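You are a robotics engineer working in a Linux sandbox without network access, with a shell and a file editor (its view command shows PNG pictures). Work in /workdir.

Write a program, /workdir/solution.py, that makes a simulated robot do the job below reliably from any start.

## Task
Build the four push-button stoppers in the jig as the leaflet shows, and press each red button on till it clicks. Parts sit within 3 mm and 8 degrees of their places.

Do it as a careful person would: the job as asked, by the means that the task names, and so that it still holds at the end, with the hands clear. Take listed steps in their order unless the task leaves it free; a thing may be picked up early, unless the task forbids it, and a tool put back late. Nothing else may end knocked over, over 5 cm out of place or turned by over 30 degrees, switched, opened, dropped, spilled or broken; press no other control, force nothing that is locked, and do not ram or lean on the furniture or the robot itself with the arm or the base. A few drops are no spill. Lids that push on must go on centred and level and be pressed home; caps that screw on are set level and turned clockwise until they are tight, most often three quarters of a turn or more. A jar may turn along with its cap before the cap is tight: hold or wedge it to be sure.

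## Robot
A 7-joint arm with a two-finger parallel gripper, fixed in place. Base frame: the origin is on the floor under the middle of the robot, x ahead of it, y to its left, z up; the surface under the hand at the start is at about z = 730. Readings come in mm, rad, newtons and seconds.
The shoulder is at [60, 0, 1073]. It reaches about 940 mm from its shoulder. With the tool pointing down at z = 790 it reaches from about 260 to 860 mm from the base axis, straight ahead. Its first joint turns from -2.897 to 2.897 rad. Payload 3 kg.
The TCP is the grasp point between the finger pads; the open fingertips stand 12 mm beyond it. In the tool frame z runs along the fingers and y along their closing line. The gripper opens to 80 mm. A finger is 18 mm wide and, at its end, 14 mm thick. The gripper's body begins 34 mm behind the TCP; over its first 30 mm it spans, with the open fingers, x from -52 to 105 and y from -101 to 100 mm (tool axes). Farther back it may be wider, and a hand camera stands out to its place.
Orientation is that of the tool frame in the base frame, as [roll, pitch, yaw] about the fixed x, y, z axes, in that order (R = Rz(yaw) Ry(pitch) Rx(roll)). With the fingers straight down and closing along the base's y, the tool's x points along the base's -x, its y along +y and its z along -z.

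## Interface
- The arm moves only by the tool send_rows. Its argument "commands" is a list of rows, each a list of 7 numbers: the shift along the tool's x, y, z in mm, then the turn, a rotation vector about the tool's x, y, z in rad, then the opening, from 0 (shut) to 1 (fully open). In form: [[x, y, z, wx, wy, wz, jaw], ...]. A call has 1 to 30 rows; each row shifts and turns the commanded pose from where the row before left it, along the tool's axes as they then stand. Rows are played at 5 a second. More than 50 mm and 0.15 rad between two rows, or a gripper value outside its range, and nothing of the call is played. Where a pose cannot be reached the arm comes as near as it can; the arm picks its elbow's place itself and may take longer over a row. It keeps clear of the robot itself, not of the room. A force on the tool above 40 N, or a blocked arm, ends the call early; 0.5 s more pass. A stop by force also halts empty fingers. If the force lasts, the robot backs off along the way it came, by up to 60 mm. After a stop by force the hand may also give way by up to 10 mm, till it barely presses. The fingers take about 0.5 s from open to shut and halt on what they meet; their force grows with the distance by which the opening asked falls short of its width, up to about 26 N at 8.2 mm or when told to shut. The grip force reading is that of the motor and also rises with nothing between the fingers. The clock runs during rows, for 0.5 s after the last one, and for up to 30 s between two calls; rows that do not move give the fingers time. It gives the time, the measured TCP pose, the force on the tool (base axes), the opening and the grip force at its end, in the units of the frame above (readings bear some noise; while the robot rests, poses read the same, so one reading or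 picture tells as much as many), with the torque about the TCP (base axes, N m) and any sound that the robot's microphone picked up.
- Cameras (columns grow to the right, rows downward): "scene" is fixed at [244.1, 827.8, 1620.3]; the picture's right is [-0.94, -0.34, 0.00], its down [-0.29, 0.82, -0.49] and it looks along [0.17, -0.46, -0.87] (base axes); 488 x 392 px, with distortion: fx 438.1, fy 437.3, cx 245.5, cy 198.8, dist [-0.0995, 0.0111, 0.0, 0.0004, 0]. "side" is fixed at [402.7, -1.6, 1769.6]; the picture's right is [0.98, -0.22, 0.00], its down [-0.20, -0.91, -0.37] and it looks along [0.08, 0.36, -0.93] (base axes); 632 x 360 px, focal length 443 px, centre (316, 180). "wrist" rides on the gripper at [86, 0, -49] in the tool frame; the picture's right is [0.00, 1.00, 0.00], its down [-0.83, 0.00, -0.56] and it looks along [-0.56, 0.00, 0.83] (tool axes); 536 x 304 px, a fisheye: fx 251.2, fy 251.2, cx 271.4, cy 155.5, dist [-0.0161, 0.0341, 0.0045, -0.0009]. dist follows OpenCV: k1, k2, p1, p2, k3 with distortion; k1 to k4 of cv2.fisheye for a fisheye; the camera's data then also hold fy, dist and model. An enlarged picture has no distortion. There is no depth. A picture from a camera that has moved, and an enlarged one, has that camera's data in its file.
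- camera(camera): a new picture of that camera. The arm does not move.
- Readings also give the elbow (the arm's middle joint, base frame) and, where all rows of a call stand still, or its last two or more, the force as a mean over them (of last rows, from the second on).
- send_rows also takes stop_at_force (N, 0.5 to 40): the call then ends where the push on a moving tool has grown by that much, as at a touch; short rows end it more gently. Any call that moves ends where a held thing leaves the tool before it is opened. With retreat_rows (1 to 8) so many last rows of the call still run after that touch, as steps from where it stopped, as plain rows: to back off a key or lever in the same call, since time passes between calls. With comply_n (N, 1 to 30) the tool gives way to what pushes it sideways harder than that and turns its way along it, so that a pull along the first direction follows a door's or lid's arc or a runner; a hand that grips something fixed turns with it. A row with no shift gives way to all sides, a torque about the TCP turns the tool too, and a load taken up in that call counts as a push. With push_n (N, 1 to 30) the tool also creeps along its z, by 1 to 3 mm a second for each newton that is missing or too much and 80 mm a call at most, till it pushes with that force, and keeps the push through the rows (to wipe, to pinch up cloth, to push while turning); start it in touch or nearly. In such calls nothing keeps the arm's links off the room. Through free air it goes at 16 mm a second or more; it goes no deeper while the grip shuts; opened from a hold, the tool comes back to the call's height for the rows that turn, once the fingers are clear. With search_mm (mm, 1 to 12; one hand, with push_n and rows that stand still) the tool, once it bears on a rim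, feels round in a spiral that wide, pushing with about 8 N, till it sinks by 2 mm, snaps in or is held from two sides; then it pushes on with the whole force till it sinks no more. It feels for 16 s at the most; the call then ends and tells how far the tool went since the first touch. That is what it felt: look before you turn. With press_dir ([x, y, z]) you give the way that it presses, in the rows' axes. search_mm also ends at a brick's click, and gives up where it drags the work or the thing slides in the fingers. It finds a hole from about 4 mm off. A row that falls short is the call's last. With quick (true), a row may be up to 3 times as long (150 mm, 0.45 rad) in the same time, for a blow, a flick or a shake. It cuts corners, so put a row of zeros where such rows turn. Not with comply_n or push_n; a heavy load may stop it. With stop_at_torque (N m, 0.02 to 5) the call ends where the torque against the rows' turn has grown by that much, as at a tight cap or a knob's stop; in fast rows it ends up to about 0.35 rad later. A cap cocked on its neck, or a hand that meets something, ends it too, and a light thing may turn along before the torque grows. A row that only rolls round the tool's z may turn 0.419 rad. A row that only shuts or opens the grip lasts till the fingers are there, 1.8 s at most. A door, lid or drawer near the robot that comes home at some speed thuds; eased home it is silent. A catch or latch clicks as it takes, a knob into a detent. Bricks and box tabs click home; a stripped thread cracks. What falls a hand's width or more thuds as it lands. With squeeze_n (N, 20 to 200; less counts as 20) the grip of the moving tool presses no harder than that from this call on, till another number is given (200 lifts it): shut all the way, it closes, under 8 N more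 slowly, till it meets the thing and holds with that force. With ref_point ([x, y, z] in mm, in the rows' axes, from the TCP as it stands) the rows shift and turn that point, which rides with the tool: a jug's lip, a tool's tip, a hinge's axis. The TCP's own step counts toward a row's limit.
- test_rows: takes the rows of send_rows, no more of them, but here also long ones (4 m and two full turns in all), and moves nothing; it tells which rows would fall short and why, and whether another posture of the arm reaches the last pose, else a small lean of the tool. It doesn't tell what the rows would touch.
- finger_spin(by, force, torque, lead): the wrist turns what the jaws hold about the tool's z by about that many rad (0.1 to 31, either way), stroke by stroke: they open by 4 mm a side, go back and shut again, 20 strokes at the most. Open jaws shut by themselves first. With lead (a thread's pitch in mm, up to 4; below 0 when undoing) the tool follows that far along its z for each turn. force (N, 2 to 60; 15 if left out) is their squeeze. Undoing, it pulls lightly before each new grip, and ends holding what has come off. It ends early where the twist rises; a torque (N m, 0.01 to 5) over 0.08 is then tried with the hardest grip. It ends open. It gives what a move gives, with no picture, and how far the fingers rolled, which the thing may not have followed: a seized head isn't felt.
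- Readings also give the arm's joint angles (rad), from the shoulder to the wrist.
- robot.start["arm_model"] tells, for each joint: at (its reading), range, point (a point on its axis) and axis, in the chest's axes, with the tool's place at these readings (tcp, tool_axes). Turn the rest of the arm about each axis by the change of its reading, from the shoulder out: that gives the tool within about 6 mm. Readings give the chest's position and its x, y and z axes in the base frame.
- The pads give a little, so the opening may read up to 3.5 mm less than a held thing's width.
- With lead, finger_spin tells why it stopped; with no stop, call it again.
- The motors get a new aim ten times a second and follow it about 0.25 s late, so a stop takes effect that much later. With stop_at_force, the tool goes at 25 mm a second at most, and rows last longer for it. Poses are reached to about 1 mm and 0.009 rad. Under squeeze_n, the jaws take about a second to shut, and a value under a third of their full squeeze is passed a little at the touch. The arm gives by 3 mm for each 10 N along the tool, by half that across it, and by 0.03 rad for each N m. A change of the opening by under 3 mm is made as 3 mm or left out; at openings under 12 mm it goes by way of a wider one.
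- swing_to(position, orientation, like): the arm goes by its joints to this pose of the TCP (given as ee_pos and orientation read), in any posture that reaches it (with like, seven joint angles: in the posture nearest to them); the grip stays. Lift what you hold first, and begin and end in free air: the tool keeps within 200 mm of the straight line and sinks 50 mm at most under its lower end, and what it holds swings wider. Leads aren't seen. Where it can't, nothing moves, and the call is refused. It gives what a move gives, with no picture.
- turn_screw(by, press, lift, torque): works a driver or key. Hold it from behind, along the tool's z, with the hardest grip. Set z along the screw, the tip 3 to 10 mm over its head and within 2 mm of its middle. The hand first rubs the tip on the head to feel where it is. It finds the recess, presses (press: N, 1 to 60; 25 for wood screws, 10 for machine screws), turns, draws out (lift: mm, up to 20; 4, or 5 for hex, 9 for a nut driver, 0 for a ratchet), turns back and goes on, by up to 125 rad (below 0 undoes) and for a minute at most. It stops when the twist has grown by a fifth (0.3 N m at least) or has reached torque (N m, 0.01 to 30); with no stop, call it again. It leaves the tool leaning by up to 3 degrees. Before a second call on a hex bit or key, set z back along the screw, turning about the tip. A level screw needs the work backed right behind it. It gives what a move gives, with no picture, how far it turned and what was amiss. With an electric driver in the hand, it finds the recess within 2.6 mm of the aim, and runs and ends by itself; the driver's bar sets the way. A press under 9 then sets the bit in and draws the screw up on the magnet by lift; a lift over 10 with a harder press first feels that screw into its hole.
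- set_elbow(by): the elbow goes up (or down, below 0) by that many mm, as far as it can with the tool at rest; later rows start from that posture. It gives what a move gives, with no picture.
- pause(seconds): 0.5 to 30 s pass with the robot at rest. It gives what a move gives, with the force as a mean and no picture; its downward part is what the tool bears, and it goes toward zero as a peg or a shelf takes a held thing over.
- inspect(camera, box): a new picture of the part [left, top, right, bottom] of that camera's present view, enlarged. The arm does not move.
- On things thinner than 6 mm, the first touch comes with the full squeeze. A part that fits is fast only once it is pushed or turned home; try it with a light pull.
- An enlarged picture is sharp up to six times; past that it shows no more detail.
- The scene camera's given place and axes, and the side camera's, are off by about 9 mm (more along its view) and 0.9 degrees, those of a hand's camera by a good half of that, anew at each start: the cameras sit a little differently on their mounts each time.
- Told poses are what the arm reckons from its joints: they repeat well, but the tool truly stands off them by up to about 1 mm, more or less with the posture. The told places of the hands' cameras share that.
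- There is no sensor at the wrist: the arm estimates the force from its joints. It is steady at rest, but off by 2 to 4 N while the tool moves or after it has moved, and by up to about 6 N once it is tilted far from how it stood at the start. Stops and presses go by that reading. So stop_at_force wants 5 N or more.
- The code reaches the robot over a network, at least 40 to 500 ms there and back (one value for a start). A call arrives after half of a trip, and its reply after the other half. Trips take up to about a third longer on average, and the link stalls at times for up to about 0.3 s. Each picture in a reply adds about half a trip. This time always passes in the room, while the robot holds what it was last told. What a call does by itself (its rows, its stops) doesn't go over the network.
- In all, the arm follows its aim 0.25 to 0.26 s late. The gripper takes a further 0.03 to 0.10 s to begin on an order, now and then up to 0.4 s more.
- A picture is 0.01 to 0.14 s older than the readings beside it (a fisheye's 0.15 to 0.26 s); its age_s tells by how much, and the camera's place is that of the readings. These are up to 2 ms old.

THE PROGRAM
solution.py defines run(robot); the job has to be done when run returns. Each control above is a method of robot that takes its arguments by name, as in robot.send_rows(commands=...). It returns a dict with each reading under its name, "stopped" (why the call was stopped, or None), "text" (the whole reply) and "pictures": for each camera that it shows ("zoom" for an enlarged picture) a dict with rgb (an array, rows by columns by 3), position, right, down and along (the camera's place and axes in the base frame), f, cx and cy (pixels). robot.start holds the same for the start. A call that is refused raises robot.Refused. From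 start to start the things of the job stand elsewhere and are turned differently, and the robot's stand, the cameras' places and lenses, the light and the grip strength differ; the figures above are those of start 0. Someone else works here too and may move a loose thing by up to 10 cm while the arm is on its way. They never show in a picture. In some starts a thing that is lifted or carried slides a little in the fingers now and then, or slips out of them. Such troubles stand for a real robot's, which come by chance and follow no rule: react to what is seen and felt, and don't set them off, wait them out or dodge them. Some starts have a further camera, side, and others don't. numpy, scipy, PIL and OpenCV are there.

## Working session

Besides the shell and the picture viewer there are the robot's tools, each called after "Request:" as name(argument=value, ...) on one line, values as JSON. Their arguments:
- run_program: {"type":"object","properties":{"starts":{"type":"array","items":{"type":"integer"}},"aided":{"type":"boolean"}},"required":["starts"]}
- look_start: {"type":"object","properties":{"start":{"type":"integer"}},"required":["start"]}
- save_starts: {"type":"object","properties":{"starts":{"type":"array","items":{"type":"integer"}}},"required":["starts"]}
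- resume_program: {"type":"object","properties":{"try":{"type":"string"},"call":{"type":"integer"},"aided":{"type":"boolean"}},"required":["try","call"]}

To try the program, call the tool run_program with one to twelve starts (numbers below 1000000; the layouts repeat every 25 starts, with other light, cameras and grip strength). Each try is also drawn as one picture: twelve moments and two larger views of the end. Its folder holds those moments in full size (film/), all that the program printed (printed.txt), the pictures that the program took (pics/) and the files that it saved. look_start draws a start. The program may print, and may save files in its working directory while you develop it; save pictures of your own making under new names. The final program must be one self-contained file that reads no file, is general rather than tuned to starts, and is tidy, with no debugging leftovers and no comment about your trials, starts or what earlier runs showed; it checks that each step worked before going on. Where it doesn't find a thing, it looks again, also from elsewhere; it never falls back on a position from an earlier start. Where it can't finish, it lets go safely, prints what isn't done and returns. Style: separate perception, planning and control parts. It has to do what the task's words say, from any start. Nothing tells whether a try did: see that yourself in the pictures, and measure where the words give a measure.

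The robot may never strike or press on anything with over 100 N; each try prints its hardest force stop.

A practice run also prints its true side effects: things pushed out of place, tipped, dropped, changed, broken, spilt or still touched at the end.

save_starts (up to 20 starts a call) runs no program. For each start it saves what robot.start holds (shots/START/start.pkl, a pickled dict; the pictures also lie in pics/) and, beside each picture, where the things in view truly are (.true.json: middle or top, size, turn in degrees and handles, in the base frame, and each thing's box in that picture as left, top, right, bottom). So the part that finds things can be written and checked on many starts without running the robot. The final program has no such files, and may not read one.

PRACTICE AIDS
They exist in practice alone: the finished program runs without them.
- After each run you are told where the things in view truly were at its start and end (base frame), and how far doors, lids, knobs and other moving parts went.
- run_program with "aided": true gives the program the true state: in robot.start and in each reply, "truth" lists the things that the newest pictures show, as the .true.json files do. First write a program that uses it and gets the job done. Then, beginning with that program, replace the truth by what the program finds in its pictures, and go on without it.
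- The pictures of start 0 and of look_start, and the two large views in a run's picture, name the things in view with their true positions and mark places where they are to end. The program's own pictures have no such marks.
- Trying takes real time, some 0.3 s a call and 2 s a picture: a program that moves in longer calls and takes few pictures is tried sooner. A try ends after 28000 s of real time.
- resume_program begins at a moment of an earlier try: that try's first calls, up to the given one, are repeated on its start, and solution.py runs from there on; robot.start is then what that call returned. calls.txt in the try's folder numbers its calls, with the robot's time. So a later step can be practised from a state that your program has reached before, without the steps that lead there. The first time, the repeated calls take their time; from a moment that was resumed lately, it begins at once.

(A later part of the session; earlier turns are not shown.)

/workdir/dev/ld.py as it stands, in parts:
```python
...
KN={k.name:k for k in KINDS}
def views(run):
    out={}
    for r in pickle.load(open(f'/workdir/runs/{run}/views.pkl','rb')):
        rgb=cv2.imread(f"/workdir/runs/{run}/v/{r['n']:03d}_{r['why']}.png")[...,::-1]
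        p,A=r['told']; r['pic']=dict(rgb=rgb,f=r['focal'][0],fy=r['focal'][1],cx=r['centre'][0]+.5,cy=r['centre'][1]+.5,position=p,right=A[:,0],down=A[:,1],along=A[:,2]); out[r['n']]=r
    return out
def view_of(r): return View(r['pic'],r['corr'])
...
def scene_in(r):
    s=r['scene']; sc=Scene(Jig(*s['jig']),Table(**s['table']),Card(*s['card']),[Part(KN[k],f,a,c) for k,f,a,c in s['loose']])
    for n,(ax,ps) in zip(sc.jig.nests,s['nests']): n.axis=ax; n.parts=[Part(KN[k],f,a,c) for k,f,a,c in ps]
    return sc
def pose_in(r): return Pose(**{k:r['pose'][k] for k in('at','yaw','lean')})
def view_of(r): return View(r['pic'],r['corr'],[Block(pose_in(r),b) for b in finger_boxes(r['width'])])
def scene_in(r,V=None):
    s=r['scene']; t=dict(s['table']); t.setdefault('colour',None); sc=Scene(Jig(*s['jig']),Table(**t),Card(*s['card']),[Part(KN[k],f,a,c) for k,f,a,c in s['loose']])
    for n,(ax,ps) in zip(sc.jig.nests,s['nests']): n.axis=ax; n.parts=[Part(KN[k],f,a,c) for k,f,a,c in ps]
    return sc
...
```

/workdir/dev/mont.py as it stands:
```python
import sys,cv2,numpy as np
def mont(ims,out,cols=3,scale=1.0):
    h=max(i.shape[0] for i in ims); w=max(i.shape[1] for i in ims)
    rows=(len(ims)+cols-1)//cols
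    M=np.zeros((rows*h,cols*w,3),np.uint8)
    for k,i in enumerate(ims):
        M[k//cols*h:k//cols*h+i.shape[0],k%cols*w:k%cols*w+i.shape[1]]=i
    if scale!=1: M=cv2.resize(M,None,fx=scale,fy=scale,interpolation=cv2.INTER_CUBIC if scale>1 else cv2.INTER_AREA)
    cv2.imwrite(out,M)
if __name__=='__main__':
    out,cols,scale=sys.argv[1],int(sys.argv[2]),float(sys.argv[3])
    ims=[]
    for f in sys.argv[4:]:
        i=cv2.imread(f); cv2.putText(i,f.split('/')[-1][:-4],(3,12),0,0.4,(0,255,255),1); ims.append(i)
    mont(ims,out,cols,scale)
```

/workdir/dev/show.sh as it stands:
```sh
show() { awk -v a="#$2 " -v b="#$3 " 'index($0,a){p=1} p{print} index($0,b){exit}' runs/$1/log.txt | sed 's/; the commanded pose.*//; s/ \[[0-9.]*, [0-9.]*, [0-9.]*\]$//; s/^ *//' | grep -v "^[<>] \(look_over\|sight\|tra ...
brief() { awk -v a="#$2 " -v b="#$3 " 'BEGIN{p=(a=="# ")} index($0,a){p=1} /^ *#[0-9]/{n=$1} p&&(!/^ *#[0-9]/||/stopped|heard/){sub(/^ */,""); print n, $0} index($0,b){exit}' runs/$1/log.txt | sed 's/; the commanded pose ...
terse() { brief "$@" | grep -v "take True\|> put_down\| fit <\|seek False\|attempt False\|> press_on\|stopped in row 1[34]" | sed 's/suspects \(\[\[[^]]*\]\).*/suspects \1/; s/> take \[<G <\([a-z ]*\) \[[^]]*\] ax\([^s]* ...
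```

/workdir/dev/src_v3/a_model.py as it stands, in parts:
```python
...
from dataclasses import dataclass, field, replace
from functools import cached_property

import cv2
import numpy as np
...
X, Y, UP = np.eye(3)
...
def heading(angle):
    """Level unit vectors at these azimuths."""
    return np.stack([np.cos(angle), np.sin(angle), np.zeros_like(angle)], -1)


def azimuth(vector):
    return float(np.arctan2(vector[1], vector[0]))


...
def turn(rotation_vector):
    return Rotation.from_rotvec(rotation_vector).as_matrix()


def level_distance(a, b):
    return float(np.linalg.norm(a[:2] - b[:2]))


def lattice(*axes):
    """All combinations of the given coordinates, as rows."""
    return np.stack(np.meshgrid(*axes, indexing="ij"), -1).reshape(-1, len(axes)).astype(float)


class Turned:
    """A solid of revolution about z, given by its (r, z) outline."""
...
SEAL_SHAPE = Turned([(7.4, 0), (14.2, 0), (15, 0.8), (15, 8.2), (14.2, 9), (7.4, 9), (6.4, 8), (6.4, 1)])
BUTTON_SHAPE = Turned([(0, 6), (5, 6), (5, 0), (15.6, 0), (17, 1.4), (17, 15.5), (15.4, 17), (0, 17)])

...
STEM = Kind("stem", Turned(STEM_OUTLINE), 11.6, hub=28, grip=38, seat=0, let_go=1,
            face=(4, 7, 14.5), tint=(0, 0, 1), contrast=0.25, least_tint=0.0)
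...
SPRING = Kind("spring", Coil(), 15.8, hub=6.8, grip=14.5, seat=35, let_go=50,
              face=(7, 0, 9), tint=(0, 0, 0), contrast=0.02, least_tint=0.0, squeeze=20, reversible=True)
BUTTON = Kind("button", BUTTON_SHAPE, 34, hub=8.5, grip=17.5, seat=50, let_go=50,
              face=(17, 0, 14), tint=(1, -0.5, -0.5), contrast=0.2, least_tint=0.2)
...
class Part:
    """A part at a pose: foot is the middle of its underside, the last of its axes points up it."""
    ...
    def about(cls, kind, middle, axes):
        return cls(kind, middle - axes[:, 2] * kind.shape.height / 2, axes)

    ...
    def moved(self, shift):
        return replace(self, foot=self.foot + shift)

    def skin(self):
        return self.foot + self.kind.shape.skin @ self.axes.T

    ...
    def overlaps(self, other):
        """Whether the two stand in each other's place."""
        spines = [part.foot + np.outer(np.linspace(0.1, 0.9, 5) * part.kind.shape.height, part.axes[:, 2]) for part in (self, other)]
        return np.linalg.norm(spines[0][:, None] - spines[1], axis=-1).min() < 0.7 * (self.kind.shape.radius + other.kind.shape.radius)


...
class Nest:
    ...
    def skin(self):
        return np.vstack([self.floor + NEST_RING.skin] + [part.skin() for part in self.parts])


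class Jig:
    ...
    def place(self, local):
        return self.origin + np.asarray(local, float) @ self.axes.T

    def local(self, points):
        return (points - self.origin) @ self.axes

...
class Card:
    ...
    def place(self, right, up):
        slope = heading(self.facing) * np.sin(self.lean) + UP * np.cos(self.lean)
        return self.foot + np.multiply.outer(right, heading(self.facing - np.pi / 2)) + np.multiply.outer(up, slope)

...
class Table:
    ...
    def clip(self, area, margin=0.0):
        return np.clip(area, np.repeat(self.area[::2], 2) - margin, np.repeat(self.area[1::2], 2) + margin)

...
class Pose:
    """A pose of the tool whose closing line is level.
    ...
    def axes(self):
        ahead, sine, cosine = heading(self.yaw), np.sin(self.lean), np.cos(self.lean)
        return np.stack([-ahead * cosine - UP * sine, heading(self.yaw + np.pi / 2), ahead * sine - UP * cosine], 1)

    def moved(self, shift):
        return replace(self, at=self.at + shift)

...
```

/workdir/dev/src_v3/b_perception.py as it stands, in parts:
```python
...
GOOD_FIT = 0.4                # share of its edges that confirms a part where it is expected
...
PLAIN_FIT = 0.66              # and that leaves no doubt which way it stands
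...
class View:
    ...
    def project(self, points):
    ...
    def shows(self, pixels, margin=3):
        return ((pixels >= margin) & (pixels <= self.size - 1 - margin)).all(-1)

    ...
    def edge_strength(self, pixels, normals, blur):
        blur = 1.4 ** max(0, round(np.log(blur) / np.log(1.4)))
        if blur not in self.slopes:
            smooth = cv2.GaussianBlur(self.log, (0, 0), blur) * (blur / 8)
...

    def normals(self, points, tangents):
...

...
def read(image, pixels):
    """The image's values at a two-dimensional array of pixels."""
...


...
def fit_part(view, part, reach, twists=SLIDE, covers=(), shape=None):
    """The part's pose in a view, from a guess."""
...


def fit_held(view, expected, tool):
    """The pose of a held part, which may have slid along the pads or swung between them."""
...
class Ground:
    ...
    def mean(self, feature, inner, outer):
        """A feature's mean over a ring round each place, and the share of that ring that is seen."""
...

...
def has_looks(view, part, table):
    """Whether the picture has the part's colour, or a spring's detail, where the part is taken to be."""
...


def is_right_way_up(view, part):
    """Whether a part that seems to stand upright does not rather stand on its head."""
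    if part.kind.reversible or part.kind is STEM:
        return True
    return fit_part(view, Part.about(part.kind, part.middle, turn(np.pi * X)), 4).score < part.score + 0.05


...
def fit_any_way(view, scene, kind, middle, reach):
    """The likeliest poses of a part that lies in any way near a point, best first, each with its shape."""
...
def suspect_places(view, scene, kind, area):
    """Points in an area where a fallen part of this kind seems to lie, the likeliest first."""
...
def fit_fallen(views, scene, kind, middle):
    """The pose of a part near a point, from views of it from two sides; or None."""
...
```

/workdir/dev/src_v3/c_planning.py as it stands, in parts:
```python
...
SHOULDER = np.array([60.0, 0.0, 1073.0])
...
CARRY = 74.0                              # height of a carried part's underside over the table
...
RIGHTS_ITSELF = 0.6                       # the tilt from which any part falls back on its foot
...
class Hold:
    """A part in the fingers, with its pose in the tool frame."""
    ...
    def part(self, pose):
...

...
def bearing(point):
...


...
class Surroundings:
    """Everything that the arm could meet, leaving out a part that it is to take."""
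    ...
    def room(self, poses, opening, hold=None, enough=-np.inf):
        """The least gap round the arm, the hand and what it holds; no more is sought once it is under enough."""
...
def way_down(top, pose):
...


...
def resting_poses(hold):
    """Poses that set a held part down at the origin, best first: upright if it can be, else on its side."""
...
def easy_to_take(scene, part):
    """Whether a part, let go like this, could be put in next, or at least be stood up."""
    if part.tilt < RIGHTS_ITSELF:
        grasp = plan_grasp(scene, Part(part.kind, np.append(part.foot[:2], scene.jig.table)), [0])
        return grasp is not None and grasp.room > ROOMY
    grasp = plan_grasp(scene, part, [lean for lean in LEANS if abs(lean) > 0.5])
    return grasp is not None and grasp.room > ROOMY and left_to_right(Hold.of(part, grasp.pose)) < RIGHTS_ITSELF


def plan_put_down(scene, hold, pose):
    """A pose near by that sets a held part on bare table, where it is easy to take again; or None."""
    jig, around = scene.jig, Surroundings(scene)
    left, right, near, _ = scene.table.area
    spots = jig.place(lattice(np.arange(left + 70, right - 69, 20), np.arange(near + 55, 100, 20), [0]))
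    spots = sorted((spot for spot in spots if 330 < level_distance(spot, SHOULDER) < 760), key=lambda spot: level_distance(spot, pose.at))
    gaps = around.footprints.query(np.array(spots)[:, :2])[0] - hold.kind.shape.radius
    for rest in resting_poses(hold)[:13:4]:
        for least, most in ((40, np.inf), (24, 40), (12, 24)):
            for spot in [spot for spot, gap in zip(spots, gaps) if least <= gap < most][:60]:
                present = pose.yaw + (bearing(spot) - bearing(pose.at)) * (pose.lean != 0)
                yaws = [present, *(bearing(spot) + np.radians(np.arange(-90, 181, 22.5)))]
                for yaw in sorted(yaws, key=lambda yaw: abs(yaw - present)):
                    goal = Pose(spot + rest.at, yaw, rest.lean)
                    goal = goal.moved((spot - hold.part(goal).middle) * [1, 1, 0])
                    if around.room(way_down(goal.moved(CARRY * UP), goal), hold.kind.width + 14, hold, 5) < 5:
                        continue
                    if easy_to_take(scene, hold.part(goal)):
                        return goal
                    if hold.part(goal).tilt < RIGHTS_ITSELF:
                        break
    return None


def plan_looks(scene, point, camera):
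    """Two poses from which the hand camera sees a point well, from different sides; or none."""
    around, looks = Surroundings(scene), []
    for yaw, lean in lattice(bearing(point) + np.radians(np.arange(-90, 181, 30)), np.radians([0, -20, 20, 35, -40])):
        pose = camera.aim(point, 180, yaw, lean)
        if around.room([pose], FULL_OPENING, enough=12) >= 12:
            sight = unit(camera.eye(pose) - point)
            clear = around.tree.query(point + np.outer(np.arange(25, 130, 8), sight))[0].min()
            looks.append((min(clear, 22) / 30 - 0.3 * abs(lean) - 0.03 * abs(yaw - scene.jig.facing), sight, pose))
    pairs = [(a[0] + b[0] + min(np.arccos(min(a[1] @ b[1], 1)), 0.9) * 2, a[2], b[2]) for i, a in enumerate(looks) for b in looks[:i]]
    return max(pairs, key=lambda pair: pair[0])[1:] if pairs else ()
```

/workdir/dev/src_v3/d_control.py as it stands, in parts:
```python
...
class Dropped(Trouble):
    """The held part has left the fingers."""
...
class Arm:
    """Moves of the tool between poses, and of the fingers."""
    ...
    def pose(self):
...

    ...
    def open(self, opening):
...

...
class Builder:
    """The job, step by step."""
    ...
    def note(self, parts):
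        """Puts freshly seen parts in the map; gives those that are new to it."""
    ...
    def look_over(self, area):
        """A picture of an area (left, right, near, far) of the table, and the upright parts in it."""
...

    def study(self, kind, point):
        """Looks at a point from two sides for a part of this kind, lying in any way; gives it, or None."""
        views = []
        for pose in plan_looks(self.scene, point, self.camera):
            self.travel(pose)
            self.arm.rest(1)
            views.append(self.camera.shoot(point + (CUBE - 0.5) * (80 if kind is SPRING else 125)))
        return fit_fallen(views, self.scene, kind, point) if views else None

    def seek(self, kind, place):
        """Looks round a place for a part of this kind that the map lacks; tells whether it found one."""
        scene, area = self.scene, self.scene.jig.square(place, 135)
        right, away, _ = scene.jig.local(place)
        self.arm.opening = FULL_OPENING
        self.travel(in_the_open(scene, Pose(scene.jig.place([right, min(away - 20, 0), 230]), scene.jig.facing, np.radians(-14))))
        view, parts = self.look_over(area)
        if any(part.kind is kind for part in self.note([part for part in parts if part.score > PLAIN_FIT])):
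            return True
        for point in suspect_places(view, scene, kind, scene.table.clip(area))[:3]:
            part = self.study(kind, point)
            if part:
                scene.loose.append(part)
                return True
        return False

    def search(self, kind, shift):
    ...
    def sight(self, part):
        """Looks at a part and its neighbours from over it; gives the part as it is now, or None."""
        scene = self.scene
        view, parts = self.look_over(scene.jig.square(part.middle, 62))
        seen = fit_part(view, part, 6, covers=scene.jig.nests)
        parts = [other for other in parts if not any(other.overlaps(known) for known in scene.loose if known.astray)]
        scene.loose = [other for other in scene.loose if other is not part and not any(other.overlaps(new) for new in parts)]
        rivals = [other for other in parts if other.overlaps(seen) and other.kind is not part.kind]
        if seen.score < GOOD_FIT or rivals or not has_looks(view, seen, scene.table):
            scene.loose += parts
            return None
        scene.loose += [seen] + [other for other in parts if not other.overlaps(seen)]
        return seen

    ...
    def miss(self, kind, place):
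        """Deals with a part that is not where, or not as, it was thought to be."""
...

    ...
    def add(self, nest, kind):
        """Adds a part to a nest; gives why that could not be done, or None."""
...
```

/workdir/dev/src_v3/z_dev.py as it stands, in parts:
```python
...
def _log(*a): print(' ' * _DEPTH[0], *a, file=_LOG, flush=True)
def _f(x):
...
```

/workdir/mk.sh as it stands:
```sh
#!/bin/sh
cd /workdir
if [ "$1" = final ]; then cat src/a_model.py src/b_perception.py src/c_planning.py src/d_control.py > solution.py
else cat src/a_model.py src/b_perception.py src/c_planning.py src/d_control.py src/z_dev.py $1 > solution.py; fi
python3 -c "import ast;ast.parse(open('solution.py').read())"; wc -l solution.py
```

View /tmp/m.png

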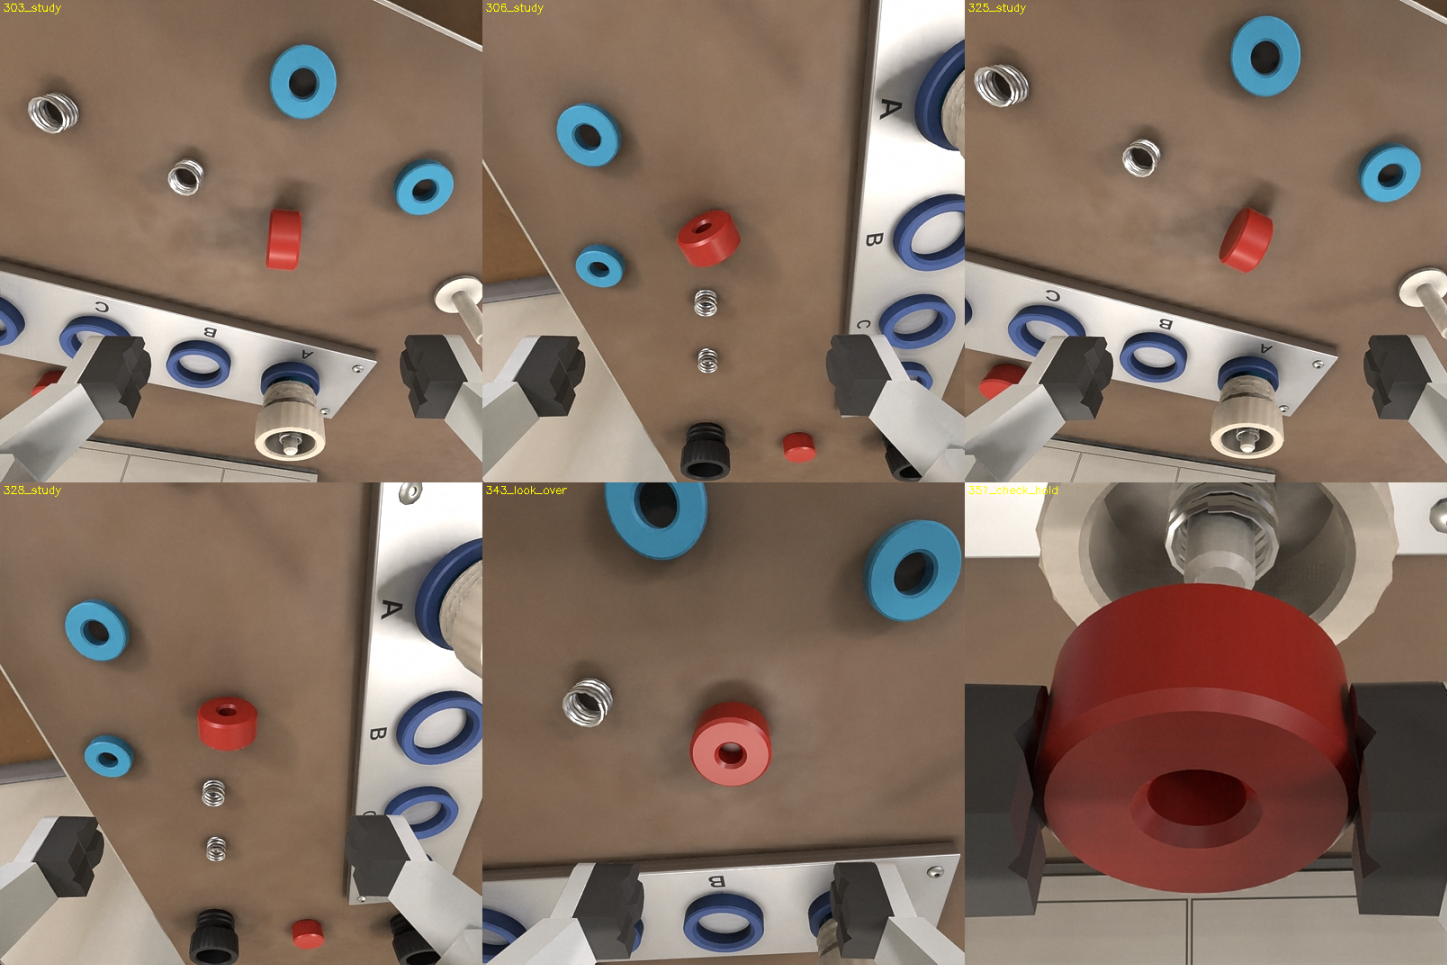

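```bash
cd /workdir; cat > /tmp/t1.py <<'E'
exec(open('/workdir/dev/ld.py').read())
V=views('017_start5')
r=V[351]; v=view_of(r); pose=pose_in(r)
h=Hold(KN[r['hold'][0]],r['hold'][1],r['hold'][2]); e=h.part(pose)
p=fit_held(v,e,pose.axes); print(p.foot,p.axes[:,2],p.score)
# ring scores on the top face
def ringscore(v,p,rad,z,ang):
    pts=p.foot+(rad*heading(ang)+z*UP)@p.axes.T; tg=heading(ang+np.pi/2)@p.axes.T
    px,n=v.normals(pts,tg); return v.edge_strength(px[None],n[None],1.5)[0].mean()
ang=np.linspace(0,2*np.pi,120)
for name,rng,zs in (('outer',np.arange(14,16.5,.1),np.arange(16,18,.1)),('chamfer',np.arange(6,8,.1),np.arange(16,18,.1)),('bore',np.arange(4.5,6,.1),np.arange(13.5,17,.1))):
    s=[(ringscore(v,p,a,z,ang),a,z) for a in rng for z in zs]; print(name,np.round(max(s),2))
r=V[343]; v=view_of(r); q=fit_part(v,Part(BUTTON,np.array([456,284,730.])),8); print(q.foot,q.score)
sight=azimuth(v.eye-q.foot)
for z in np.arange(2,16,.5): print(z, round(ringscore(v,q,5.2,z,sight+np.pi+np.linspace(-.7,.7,30)),3),end='; ')
im=cv2.imread('runs/017_start5/v/343_look_over.png'); c=v.project(q.middle).astype(int); cv2.imwrite('/tmp/m.png',cv2.resize(im[c[1]-60:c[1]+60,c[0]-60:c[0]+60],None,fx=5,fy=5,interpolation=cv2.INTER_CUBIC))
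E
python3 /tmp/t1.py
```

```text
[509.36700087 406.7071012  812.50034332] [-0.00463249 -0.00456986  0.99997883] 0.9143730886850153
outer [ 0.25 15.5  17.  ]
chamfer [ 0.2  6.7 17. ]
bore [ 0.31  5.   15.6 ]
[462.17429803 281.4759061  730.        ] 0.976063829787234
2.0 0.175; 2.5 0.219; 3.0 0.271; 3.5 0.329; 4.0 0.388; 4.5 0.443; 5.0 0.484; 5.5 0.501; 6.0 0.474; 6.5 0.41; 7.0 0.317; 7.5 0.219; 8.0 0.139; 8.5 0.089; 9.0 0.07; 9.5 0.063; 10.0 0.059; 10.5 0.058; 11.0 0.06; 11.5 0.066; 12.0 0.072; 12.5 0.083; 13.0 0.114; 13.5 0.183; 14.0 0.302; 14.5 0.457; 15.0 0.581; 15.5 0.615; 
```

View /tmp/m.png

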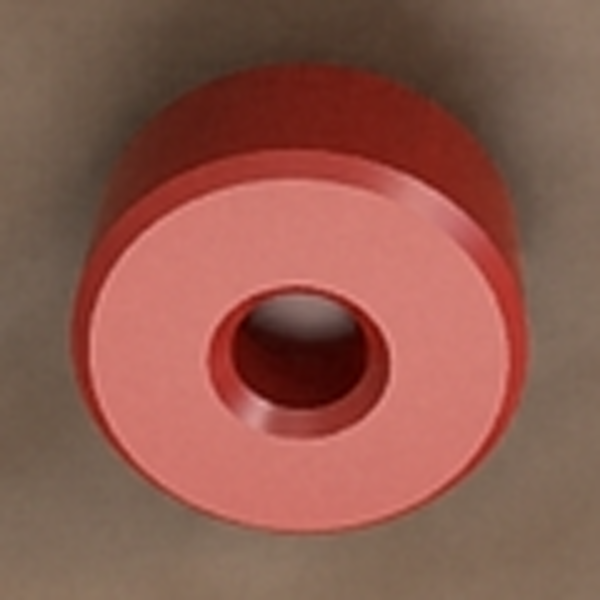

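```bash
cd /workdir; python3 - <<'E'
import re
p='src/a_model.py'; s=open(p).read()
s=s.replace("BUTTON_SHAPE = Turned([(0, 6), (5, 6), (5, 0), (15.6, 0), (17, 1.4), (17, 15.5), (15.4, 17), (0, 17)])","BUTTON_SHAPE = Turned([(0, 11.5), (5, 11.5), (5, 1.5), (6.7, 0), (15.5, 0), (17, 1.5), (17, 15.5), (15.5, 17), (0, 17)])")
open(p,'w').write(s)
E
. dev/show.sh; grep -n "INJ tip spring" runs/017_start3/log.txt; terse 017_start3 250 330 150 | head -40; ls runs/017_start3/v | sed -n '50,75p' | tr '\n' ' '
```

```text
505: INJ tip spring 90
#256 INJ tip spring 90
#258 set_elbow stopped [281.0, -120.9, 1281.3] -> [284.9, -38.2, 1306.9] [-0.267, 0.524, 0.283, 2.032, 0.042, 1.141, -2.836] rm can: row 1 chest 
#263 > miss [spring, [532.4, 35.5, 744.5]]
#265 take spring   s0.86 (532,37,744) y-0 l0> o34 r30.0>]
#276 held <spring [599.6, -122.6, 813.8] ax s0.50> moved [-1.98, -1.38, -1.14] TRUE[-3.4, 1.6, 1.4]
#276 < check_hold False
#277 < insert False
#288 < confirm False
#288 take spring   s0.00 (692,-124,744) y34 l0> o34 r12.1>]
#300 held <spring [600.4, -121.3, 812.1] ax[-0.27, 0.0, 0.96] s0.53> moved [-0.77, -0.65, 0.15] TRUE[-2.6, 1.3, 1.4]
#300 < check_hold False
#301 < insert False
#312 < confirm False
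#312 take spring   s0.00 (692,-124,744) y34 l0> o34 r12.2>]
#323 > miss [spring, [687.4, -124.4, 737.1]]
#325 < take False
#325 take spring   s0.84 (687,-126,744) y-46 l0> o34 r9.8>]
220_look_over.png 226_look_over.png 237_check_hold.png 247_confirm.png 249_look_over.png 259_look_over.png 265_look_over.png 267_look_over.png 276_check_hold.png 279_look_over.png 286_confirm.png 288_confirm.png 290_look_over.png 300_check_hold.png 303_look_over.png 310_confirm.png 312_confirm.png 314_look_over.png 325_look_over.png 327_look_over.png 335_look_over.png 337_look_over.png 346_check_hold.png 349_look_over.png 356_confirm.png 358_confirm.png 
```

```bash
cd /workdir; cat > /tmp/t1.py <<'E'
exec(open('/workdir/dev/ld.py').read())
V=views('017_start3')
fs=[]
for n in (265,267,290,314,325,327):
    r=V[n]; v=view_of(r); sc=scene_in(r)
    T=[np.array(t['centre']) for t in r['truth'] if 'spring' in t['name'] and t['centre'][2]>737.5 and t['centre'][2]<745]
    if not T: print(n,'none',[t['centre'] for t in r['truth'] if 'spring' in t['name']]); continue
    m=T[0]; sc.loose=[p for p in sc.loose if level_distance(p.foot,m)>15]
    up=fit_part(v,Part(SPRING,np.append(m[:2],730.)),6)
    t=time.time(); any_=fit_any_way(v,sc,SPRING,m,10)
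    print(n,m,'up',up.foot.round(1),round(up.score,2),round(up.evidence,1),'any',[(f.axes[:,2].round(2).tolist(),round(f.score,2),round(f.evidence,1)) for f,_ in any_[:3]],round(time.time()-t,1))
    c=v.project(m).astype(int); im=v.rgb[...,::-1]; cv2.imwrite(f'/tmp/c{n}.png',cv2.resize(im[max(0,c[1]-45):c[1]+45,max(0,c[0]-45):c[0]+45],(360,360),interpolation=cv2.INTER_CUBIC)); fs.append(f'/tmp/c{n}.png')
mont('/tmp/m.png',3,1,fs) if 0 else __import__('os').system('python3 dev/mont.py /tmp/m.png 3 0.8 '+' '.join(fs))
E
python3 /tmp/t1.py
```

```text
265 [532.  38. 738.] up [533.3  37.3 730. ] 0.86 86.1 any [([-0.96, 0.09, 0.28], np.float64(0.89), np.float64(117.0)), ([-1.0, 0.1, -0.0], np.float64(0.9), np.float64(111.6)), ([-0.96, 0.08, 0.27], np.float64(0.86), np.float64(109.5))] 3.6
267 [532.  38. 738.] up [533.8  36.7 730. ] 0.84 109.2 any [([-0.99, 0.13, 0.0], np.float64(0.87), np.float64(132.6)), ([0.99, -0.1, -0.04], np.float64(0.86), np.float64(126.7)), ([0.99, -0.12, -0.02], np.float64(0.89), np.float64(125.2))] 3.7
290 [ 689. -124.  738.] up [ 691.  -124.1  730. ] 0.82 104.2 any [([-0.85, -0.52, 0.02], np.float64(0.9), np.float64(139.4)), ([0.82, 0.58, -0.01], np.float64(0.89), np.float64(130.6)), ([0.85, 0.53, -0.02], np.float64(0.89), np.float64(130.5))] 3.5
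314 [ 686. -125.  738.] up [ 687.9 -124.   730. ] 0.76 86.2 any [([-1.0, -0.09, 0.05], np.float64(0.87), np.float64(129.5)), ([-1.0, 0.08, -0.04], np.float64(0.87), np.float64(123.3)), ([-1.0, 0.05, 0.02], np.float64(0.83), np.float64(118.7))] 3.4
325 [ 686. -126.  738.] up [ 686.6 -127.2  730. ] 0.86 91.6 any [([0.31, 0.02, 0.95], np.float64(0.87), np.float64(114.2)), ([0.99, -0.04, 0.1], np.float64(0.87), np.float64(103.6)), ([-0.99, 0.16, -0.01], np.float64(0.85), np.float64(99.7))] 3.3
327 [ 686. -126.  738.] up [ 687.1 -126.5  730. ] 0.71 77.6 any [([0.49, 0.47, 0.73], np.float64(0.85), np.float64(119.6)), ([1.0, 0.02, -0.01], np.float64(0.86), np.float64(119.3)), ([1.0, 0.04, -0.02], np.float64(0.85), np.float64(117.7))] 3.6
```

View /tmp/m.png

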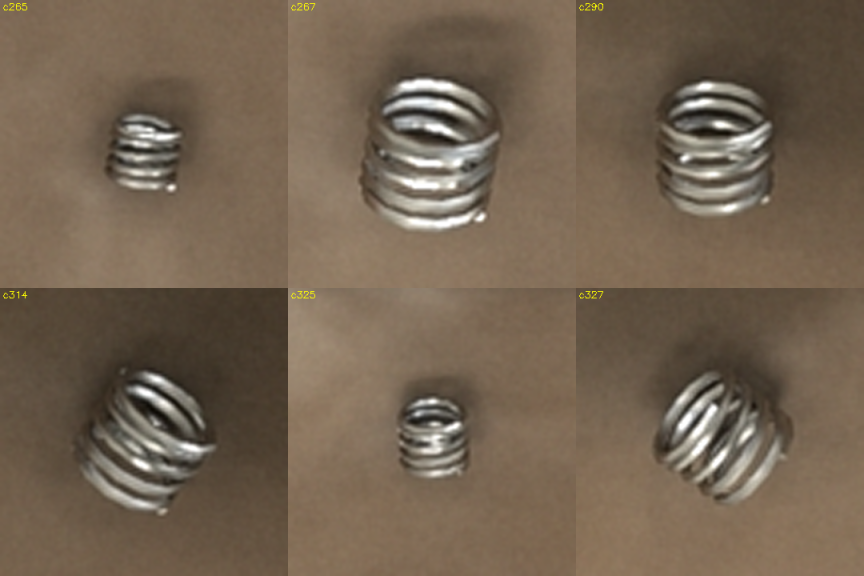

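```bash
cd /workdir; cat > /tmp/t1.py <<'E'
exec(open('/workdir/dev/ld.py').read())
import collections
def flip(v,p): return fit_part(v,Part.about(p.kind,p.middle,p.axes@turn(np.pi*X)),4)
D=collections.defaultdict(list)
for run in ('017_start0','017_start2','017_start3','017_start5'):
    V=views(run); ns=sorted(V); sc=scene_in([V[n] for n in ns if V[n]['scene'] and len(V[n]['scene']['loose'])>15][0])
    for n in ns:
        r=V[n]
        if r['why']!='look_over' or n>60: continue
        v=view_of(r)
        for p in sc.loose:
            if p.kind.reversible or p.kind is STEM or not v.shows(v.project(p.skin())).all(): continue
            q=fit_part(v,p,4)
            if q.score<0.5: continue
            f=flip(v,q); D[p.kind.name].append((round(q.evidence),round(f.evidence),round(q.score,2),round(f.score,2)))
for k,d in D.items(): d.sort(key=lambda x:x[0]-x[1]); print(k,len(d),[tuple(float(y) for y in x) for x in d[:5]], d[-1])
V=views('017_start5')
for n in V:
    if n>340 and V[n]['why']=='look_over':
        v=view_of(V[n]); 
        for p in scene_in(V[n]).loose:
            if p.kind is BUTTON and v.shows(v.project(p.skin())).all():
                q=fit_part(v,p,8); f=flip(v,q); print(n,q.foot.round(),round(q.evidence),round(f.evidence),round(q.score,2),round(f.score,2))
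for a,b in ((303,306),(325,328)):
    sc=scene_in(V[a]); f=fit_fallen([view_of(V[a]),view_of(V[b])],sc,BUTTON,np.array([455,280,747.])); print(f.axes[:,2].round(2),f.score,f.evidence)
E
python3 /tmp/t1.py
```

```text
cream body 19 [(184.0, 71.0, 0.73, 0.85), (174.0, 61.0, 0.79, 0.83), (184.0, 62.0, 0.79, 0.86), (163.0, 29.0, 0.78, 0.6), (191.0, 57.0, 0.8, 0.81)] (257, 23, np.float64(0.78), np.float64(0.52))
black body 17 [(211.0, 74.0, 0.71, 0.79), (196.0, 43.0, 0.83, 0.7), (175.0, 19.0, 0.83, 0.54), (211.0, 55.0, 0.76, 0.73), (224.0, 66.0, 0.78, 0.81)] (246, 6, np.float64(0.76), np.float64(0.43))
button 51 [(73.0, 75.0, 0.88, 0.76), (91.0, 90.0, 0.88, 0.77), (85.0, 83.0, 0.87, 0.75), (91.0, 89.0, 0.89, 0.76), (86.0, 84.0, 0.85, 0.72)] (85, 53, np.float64(0.8), np.float64(0.59))
343 [462. 281. 730.] 152 197 0.98 0.98
390 [439. 330. 730.] 152 199 0.99 0.98
440 [440. 328. 730.] 152 198 0.98 0.98
487 [439. 329. 730.] 151 195 0.98 0.97
536 [439. 329. 730.] 153 199 0.98 0.98
585 [440. 330. 730.] 154 200 0.99 0.98
[ 0.86 -0.52 -0.  ] 0.8837555886736215 227.22
[ 0.58 -0.81  0.  ] 0.9361702127659575 282.23999999999995
```

```bash
cd /workdir; python3 - <<'E'
def sub(p,a,b):
    s=open(p).read(); assert s.count(a)==1,(p,a,s.count(a)); open(p,'w').write(s.replace(a,b))
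sub('src/b_perception.py','''    """Whether a part that seems to stand upright does not rather stand on its head."""
    if part.kind.reversible or part.kind is STEM:
        return True
    return fit_part(view, Part.about(part.kind, part.middle, turn(np.pi * X)), 4).score < part.score + 0.05
''','''    """Whether the picture does not rather show the part with its other end up."""
    if part.kind.reversible or part.kind is STEM or part.astray:
        return True
    return fit_part(view, Part.about(part.kind, part.middle, turn(np.pi * X)), 4).evidence < 1.16 * part.evidence
''')
s=open('src/c_planning.py').read()
a=s.index('def plan_put_down'); b=s.index('def plan_looks')
s=s[:a]+'''def put_down_options(scene, hold, pose):
    """Poses that set a held part on bare table, the roomy and near ones first."""
    jig, around = scene.jig, Surroundings(scene)
    left, right, near, _ = scene.table.area
    spots = jig.place(lattice(np.arange(left + 70, right - 69, 20), np.arange(near + 55, 100, 20), [0]))
    spots = sorted((spot for spot in spots if 330 < level_distance(spot, SHOULDER) < 760), key=lambda spot: level_distance(spot, pose.at))
    gaps = around.footprints.query(np.array(spots)[:, :2])[0] - hold.kind.shape.radius
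    for rest in resting_poses(hold)[:13:4]:
        for least, most in ((40, np.inf), (24, 40), (12, 24)):
            for spot in [spot for spot, gap in zip(spots, gaps) if least <= gap < most][:60]:
                present = pose.yaw + (bearing(spot) - bearing(pose.at)) * (pose.lean != 0)
                yaws = [present, *(bearing(spot) + np.radians(np.arange(-90, 181, 22.5)))]
                for yaw in sorted(yaws, key=lambda yaw: abs(yaw - present)):
                    goal = Pose(spot + rest.at, yaw, rest.lean)
                    goal = goal.moved((spot - hold.part(goal).middle) * [1, 1, 0])
                    if around.room(way_down(goal.moved(CARRY * UP), goal), hold.kind.width + 14, hold, 5) >= 5:
                        yield goal
                        if hold.part(goal).tilt < RIGHTS_ITSELF:
                            break


def plan_put_down(scene, hold, pose):
    """Where to set a held part down, if possible so that it is easy to take again; or None."""
    first = None
    for goal in islice(put_down_options(scene, hold, pose), 70):
        if easy_to_take(scene, hold.part(goal)):
            return goal
        first = first or goal
    return first


'''+s[b:]
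open('src/c_planning.py','w').write(s)
sub('src/a_model.py','from functools import cached_property\n','from functools import cached_property\nfrom itertools import islice\n')
sub('src/d_control.py','''        view, parts = self.look_over(area)
        if any(part.kind is kind for part in self.note([part for part in parts if part.score > PLAIN_FIT])):
            return True
        for point in suspect_places(view, scene, kind, scene.table.clip(area))[:3]:
            part = self.study(kind, point)
            if part:
                scene.loose.append(part)
                return True
        return False
''','''        view, parts = self.look_over(area)
        parts = [part for part in parts if part.score > PLAIN_FIT]
        self.note([part for part in parts if part.kind is not kind])
        standing = [part for part in parts if not any(part.overlaps(other) for other in scene.loose)]
        if any(self.study(kind, part.middle, part) for part in standing):
            return True
        return any(self.study(kind, point) for point in suspect_places(view, scene, kind, scene.table.clip(area))[:3])
''')
sub('src/d_control.py','''    def study(self, kind, point):
        """Looks at a point from two sides for a part of this kind, lying in any way; gives it, or None."""
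''','''    def study(self, kind, point, likely=None):
        """Looks at a point from two sides for a part of this kind, lying in any way, and maps it or else the likely one."""
''')
sub('src/d_control.py','''        return fit_fallen(views, self.scene, kind, point) if views else None
''','''        part = (fit_fallen(views, self.scene, kind, point) if views else None) or likely
        if part:
            self.scene.loose.append(part)
        return part is not None
''')
sub('src/d_control.py','''        if seen.score < GOOD_FIT or rivals or not has_looks(view, seen, scene.table):
''','''        if seen.score < GOOD_FIT or rivals or not has_looks(view, seen, scene.table) or not is_right_way_up(view, seen):
''')
sub('src/d_control.py','''            if part.tilt < RIGHTS_ITSELF:
                scene.loose.append(Part(hold.kind, np.append(part.foot[:2], scene.jig.table)))
            else:
                self.miss(hold.kind, part.middle)
            return
''','''            if not self.study(hold.kind, part.middle):
                self.miss(hold.kind, part.middle)
            return
''')
E
cat > dev/exp8.py <<'E'

# ---- experiment: study every upright part
def _build(self):
    for p in list(self.scene.loose):
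        self.scene.loose.remove(p); t=_time.process_time()
        try: ok=self.study(p.kind,p.middle+[3,-3,0])
        except Trouble as e: ok=False; _log('trouble',e)
        q=self.scene.loose.pop() if ok else None
        _log('STUDIED',_f(p),_f(q),'BAD' if q is None or q.astray or level_distance(q.foot,p.foot)>3 else '',round(_time.process_time()-t))
        self.scene.loose.append(p)
    return []
Builder.build=_build
E
./mk.sh dev/exp8.py
```

```text
1830 solution.py
```

Request:
run_program(starts=[7,9])

```text
start 7: the program ran to its end; ended at 438 s after 165 calls; force stops 0; side effects: none; picture: runs/018_start7/film.png
truly, at the start (base frame, mm): valve stem middle [284.0, 425.0, 758.0], turned -34.0 degrees; valve seal middle [331.0, 542.0, 734.0], turned 102.0 degrees; cream stopper body middle [386.0, 318.0, 749.0], turned 42.0 degrees; button spring middle [661.0, 298.0, 737.0], turned -153.0 degrees; valve stem middle [347.0, 476.0, 758.0], turned 112.0 degrees; valve seal middle [303.0, 600.0, 734.0], turned -104.0 degrees; black stopper body middle [510.0, 88.0, 749.0], turned -120.0 degrees; button spring middle [185.0, 552.0, 737.0], turned 84.0 degrees; valve stem middle [203.0, 347.0, 758.0], turned -159.0 degrees; valve seal middle [191.0, 465.0, 734.0], turned -177.0 degrees; black stopper body middle [725.0, 280.0, 749.0], turned -149.0 degrees; button spring middle [577.0, 384.0, 737.0], turned -48.0 degrees; valve stem middle [285.0, 241.0, 758.0], turned -138.0 degrees; valve seal middle [275.0, 304.0, 734.0], turned 121.0 degrees; cream stopper body middle [616.0, 114.0, 749.0], turned 168.0 degrees; button spring middle [530.0, 194.0, 737.0], turned 89.0 degrees
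truly, at the end (base frame, mm): valve stem middle [278.0, 365.0, 758.0], turned -36.0 degrees; valve seal middle [331.0, 542.0, 734.0], turned 102.0 degrees; cream stopper body middle [386.0, 318.0, 749.0], turned 42.0 degrees; button spring middle [661.0, 298.0, 737.0], turned -153.0 degrees; valve stem middle [347.0, 476.0, 758.0], turned 112.0 degrees; valve seal middle [303.0, 600.0, 734.0], turned -104.0 degrees; black stopper body middle [510.0, 88.0, 749.0], turned -120.0 degrees; button spring middle [185.0, 552.0, 737.0], turned 84.0 degrees; valve stem middle [203.0, 347.0, 758.0], turned -159.0 degrees; valve seal middle [191.0, 465.0, 734.0], turned -177.0 degrees; black stopper body middle [725.0, 280.0, 749.0], turned -149.0 degrees; button spring middle [577.0, 384.0, 737.0], turned -48.0 degrees; valve stem middle [285.0, 241.0, 758.0], turned -138.0 degrees; valve seal middle [275.0, 304.0, 734.0], turned 121.0 degrees; cream stopper body middle [616.0, 114.0, 749.0], turned 168.0 degrees; button spring middle [530.0, 194.0, 737.0], turned 89.0 degrees
All four stoppers are built and their buttons clicked.

start 9: the program ran to its end; ended at 436 s after 167 calls; force stops 0; side effects: none; picture: runs/018_start9/film.png
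truly, at the start (base frame, mm): valve stem middle [194.0, 509.0, 758.0], turned -4.0 degrees; valve seal middle [260.0, 224.0, 734.0], turned 60.0 degrees; cream stopper body middle [839.0, 42.0, 749.0], turned -43.0 degrees; button spring middle [218.0, 257.0, 737.0], turned -20.0 degrees; valve stem middle [543.0, 373.0, 758.0], turned -36.0 degrees; valve seal middle [276.0, 529.0, 734.0], turned -133.0 degrees; black stopper body middle [601.0, 8.0, 749.0], turned -84.0 degrees; button spring middle [318.0, 313.0, 737.0], turned -46.0 degrees; valve stem middle [115.0, 419.0, 758.0], turned -78.0 degrees; valve seal middle [445.0, 523.0, 734.0], turned -7.0 degrees; black stopper body middle [726.0, 40.0, 749.0], turned -86.0 degrees; button spring middle [413.0, 431.0, 737.0], turned 105.0 degrees; valve stem middle [363.0, 519.0, 758.0], turned -59.0 degrees; valve seal middle [277.0, 393.0, 734.0], turned -97.0 degrees; cream stopper body middle [618.0, -104.0, 749.0], turned 8.0 degrees; button spring middle [433.0, 91.0, 737.0], turned -134.0 degrees
truly, at the end (base frame, mm): valve stem middle [164.0, 452.0, 758.0], turned -4.0 degrees; valve seal middle [260.0, 224.0, 734.0], turned 60.0 degrees; cream stopper body middle [839.0, 42.0, 749.0], turned -43.0 degrees; button spring middle [218.0, 257.0, 737.0], turned -20.0 degrees; valve stem middle [543.0, 373.0, 758.0], turned -36.0 degrees; valve seal middle [276.0, 529.0, 734.0], turned -133.0 degrees; black stopper body middle [601.0, 8.0, 749.0], turned -84.0 degrees; button spring middle [318.0, 313.0, 737.0], turned -46.0 degrees; valve stem middle [115.0, 419.0, 758.0], turned -78.0 degrees; valve seal middle [445.0, 523.0, 734.0], turned -7.0 degrees; black stopper body middle [726.0, 40.0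, 749.0], turned -86.0 degrees; button spring middle [413.0, 431.0, 737.0], turned 105.0 degrees; valve stem middle [363.0, 519.0, 758.0], turned -59.0 degrees; valve seal middle [277.0, 393.0, 734.0], turned -97.0 degrees; cream stopper body middle [618.0, -104.0, 749.0], turned 8.0 degrees; button spring middle [433.0, 91.0, 737.0], turned -134.0 degrees
All four stoppers are built and their buttons clicked.
```

```bash
cd /workdir; grep -h "STUDIED\|trouble" runs/018_start{7,9}/log.txt | sed 's/^ *STUDIED//' | awk '{print}' | cut -c1-150 | grep -c . ; grep -h "BAD\|trouble" runs/018_start{7,9}/log.txt | cut -c1-170;  grep -h "STUDIED" runs/018_start{7,9}/log.txt | grep spring | cut -c1-130; tail -qn1 runs/018_start{7,9}/log.txt
```

```text
40
 STUDIED <stem [283.3, 425.9, 729.9] ax s0.88> None BAD 9
 STUDIED <spring [184.6, 552.5, 729.9] ax s0.88> <spring [184.8, 552.6, 729.9] ax s0.81>  13
 STUDIED <spring [530.0, 194.3, 729.9] ax s0.99> <spring [529.9, 193.7, 729.9] ax s0.85>  10
 STUDIED <spring [577.4, 383.7, 729.9] ax s0.80> <spring [577.2, 383.8, 729.9] ax s0.87>  11
 STUDIED <spring [661.7, 297.7, 729.9] ax s0.67> <spring [661.0, 297.7, 729.9] ax s0.86>  11
 STUDIED <spring [432.4, 90.7, 729.9] ax s0.88> <spring [433.2, 90.4, 729.9] ax s0.84>  13
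 STUDIED <spring [218.3, 256.7, 729.9] ax s0.79> <spring [218.9, 256.2, 729.9] ax s0.81>  12
 STUDIED <spring [318.4, 312.6, 729.9] ax s0.90> <spring [318.8, 312.5, 729.9] ax s0.81>  11
 STUDIED <spring [414.0, 431.0, 729.9] ax s0.77> <spring [413.1, 430.5, 729.9] ax s0.81>  15
 real 594 cpu 194
 real 590 cpu 189
```

```bash
cd /workdir; grep -B7 -m3 "! .*Dropped\|left the fingers" runs/015_start1/log.txt | sed 's/^ *//' | cut -c1-190 | head -12; echo; grep -n "leav\|left the\|slip" runs/015_start10/log.txt | cut -c1-220 | head; grep -h "leav\|left the tool\|slip" runs/0{05,13,14,15,16,17}_*/log.txt | grep "^ *#" | cut -c1-200
```

```text
#180 t301.1 n6 {'squeeze_n': 20} [467.2, 641.8, 747.0] F [0.0, -0.4, 0.4] w 27.0 15.8
#181 t303.0 n5  [466.4, 641.6, 814.9] F [-1.3, 1.5, 1.6] w 27.0 16.3
< take True
> put_down []
> travel [<P [271.1, 621.4, 814.8] y161 l-45>]
#182 t305.8 n10  [271.1, 621.0, 813.4] F [0.5, 0.6, 0.0] w 27.0 15.1
#183 t307.2 n4  [271.4, 622.3, 767.2] F [-0.4, 0.4, -0.5] w 10.0 0.0 stopped in row 4: the held thing left the tool; the commanded pose is now the measured one
! put_down Dropped('the seal left the fingers')
! fetch Dropped('the seal left the fingers')

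747:     #342 t516.5 n23  [364.3, 458.9, 834.7] F [-0.9, 0.4, 1.5] w 0.0 0.1 stopped in row 9: the held thing left the tool; the commanded pose is now the measured one
748:    ! travel Dropped('the spring left the fingers')
749:   ! insert Dropped('the spring left the fingers')
944:      #427 t656.5 n9  [736.5, 308.3, 816.7] F [-0.2, -0.1, -1.2] w 0.0 17.8 stopped in row 9: the held thing left the tool; the commanded pose is now the measured one
945:     ! travel Dropped('the button left the fingers')
946:    ! put_down Dropped('the button left the fingers')
947:   ! fetch Dropped('the button left the fingers')
     #183 t307.2 n4  [271.4, 622.3, 767.2] F [-0.4, 0.4, -0.5] w 10.0 0.0 stopped in row 4: the held thing left the tool; the commanded pose is now the measured one
     #342 t516.5 n23  [364.3, 458.9, 834.7] F [-0.9, 0.4, 1.5] w 0.0 0.1 stopped in row 9: the held thing left the tool; the commanded pose is now the measured one
      #427 t656.5 n9  [736.5, 308.3, 816.7] F [-0.2, -0.1, -1.2] w 0.0 17.8 stopped in row 9: the held thing left the tool; the commanded pose is now the measured one
```

```bash
cd /workdir; cat > dev/exp9.py <<'E'

# ---- experiment: let parts fall on purpose while they are carried
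_START = int(_re.findall(r'start(\d+)', _os.getcwd())[-1]) if 'start' in _os.getcwd() else -1
_RNG = np.random.default_rng(None)
_ARMED = [None]; _send = Arm.send
_NESTS, _SHARE, _P_NEST = 2, 1.0, 0.3
def _send2(self, rows, **o):
    fr = [x.name for x in _tb.extract_stack()]
    if self.hold and _ARMED[0] and 'insert' in fr and len(rows) > 3 and (('travel' in fr) if _ARMED[0] == 'carry' else ('travel' not in fr and 'press_on' not in fr)):
        k = int(_RNG.integers(1, len(rows) - 1)) if _ARMED[0] == 'nest' else int(len(rows) * _RNG.uniform(0.15, 1) ** 0.5) - 1
        how, _ARMED[0] = _ARMED[0], None
        rows = list(rows[:k + 2]); jaw = (self.hold.kind.width + 10) / 80
        self.robot.send_rows(commands=[[*map(float, r), 0.0 if i < k else jaw] for i, r in enumerate(rows)])
        at = np.array(_LAST[0]['ee_pos']); _log('INJ drop', how, self.hold.kind.name, 'at', _f(_CUR[0].scene.jig.local(at)))
        self.reply = self.robot.send_rows(commands=[[0, 0, 0, 0, 0, 0, jaw]])
        kind = self.hold.kind; self.open(kind.width + 8); raise Dropped(kind)
    return _send(self, rows, **o)
Arm.send = _send2
def _build(self):
    undone = []
    for done, step in enumerate(self.steps):
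        for nest, kind in list(zip(self.scene.jig.nests, step))[:_NESTS]:
            _ARMED[0] = ('nest' if _RNG.random() < _P_NEST else 'carry') if _RNG.random() < _SHARE else None
            reason = self.add(nest, kind) if len(nest.parts) == done else None
            if reason: undone.append(f"nest {nest.name} {kind.name} ({reason})")
    return undone or ['(experiment ok)']
Builder.build = _build
E
./mk.sh dev/exp9.py
```

```text
1845 solution.py
```

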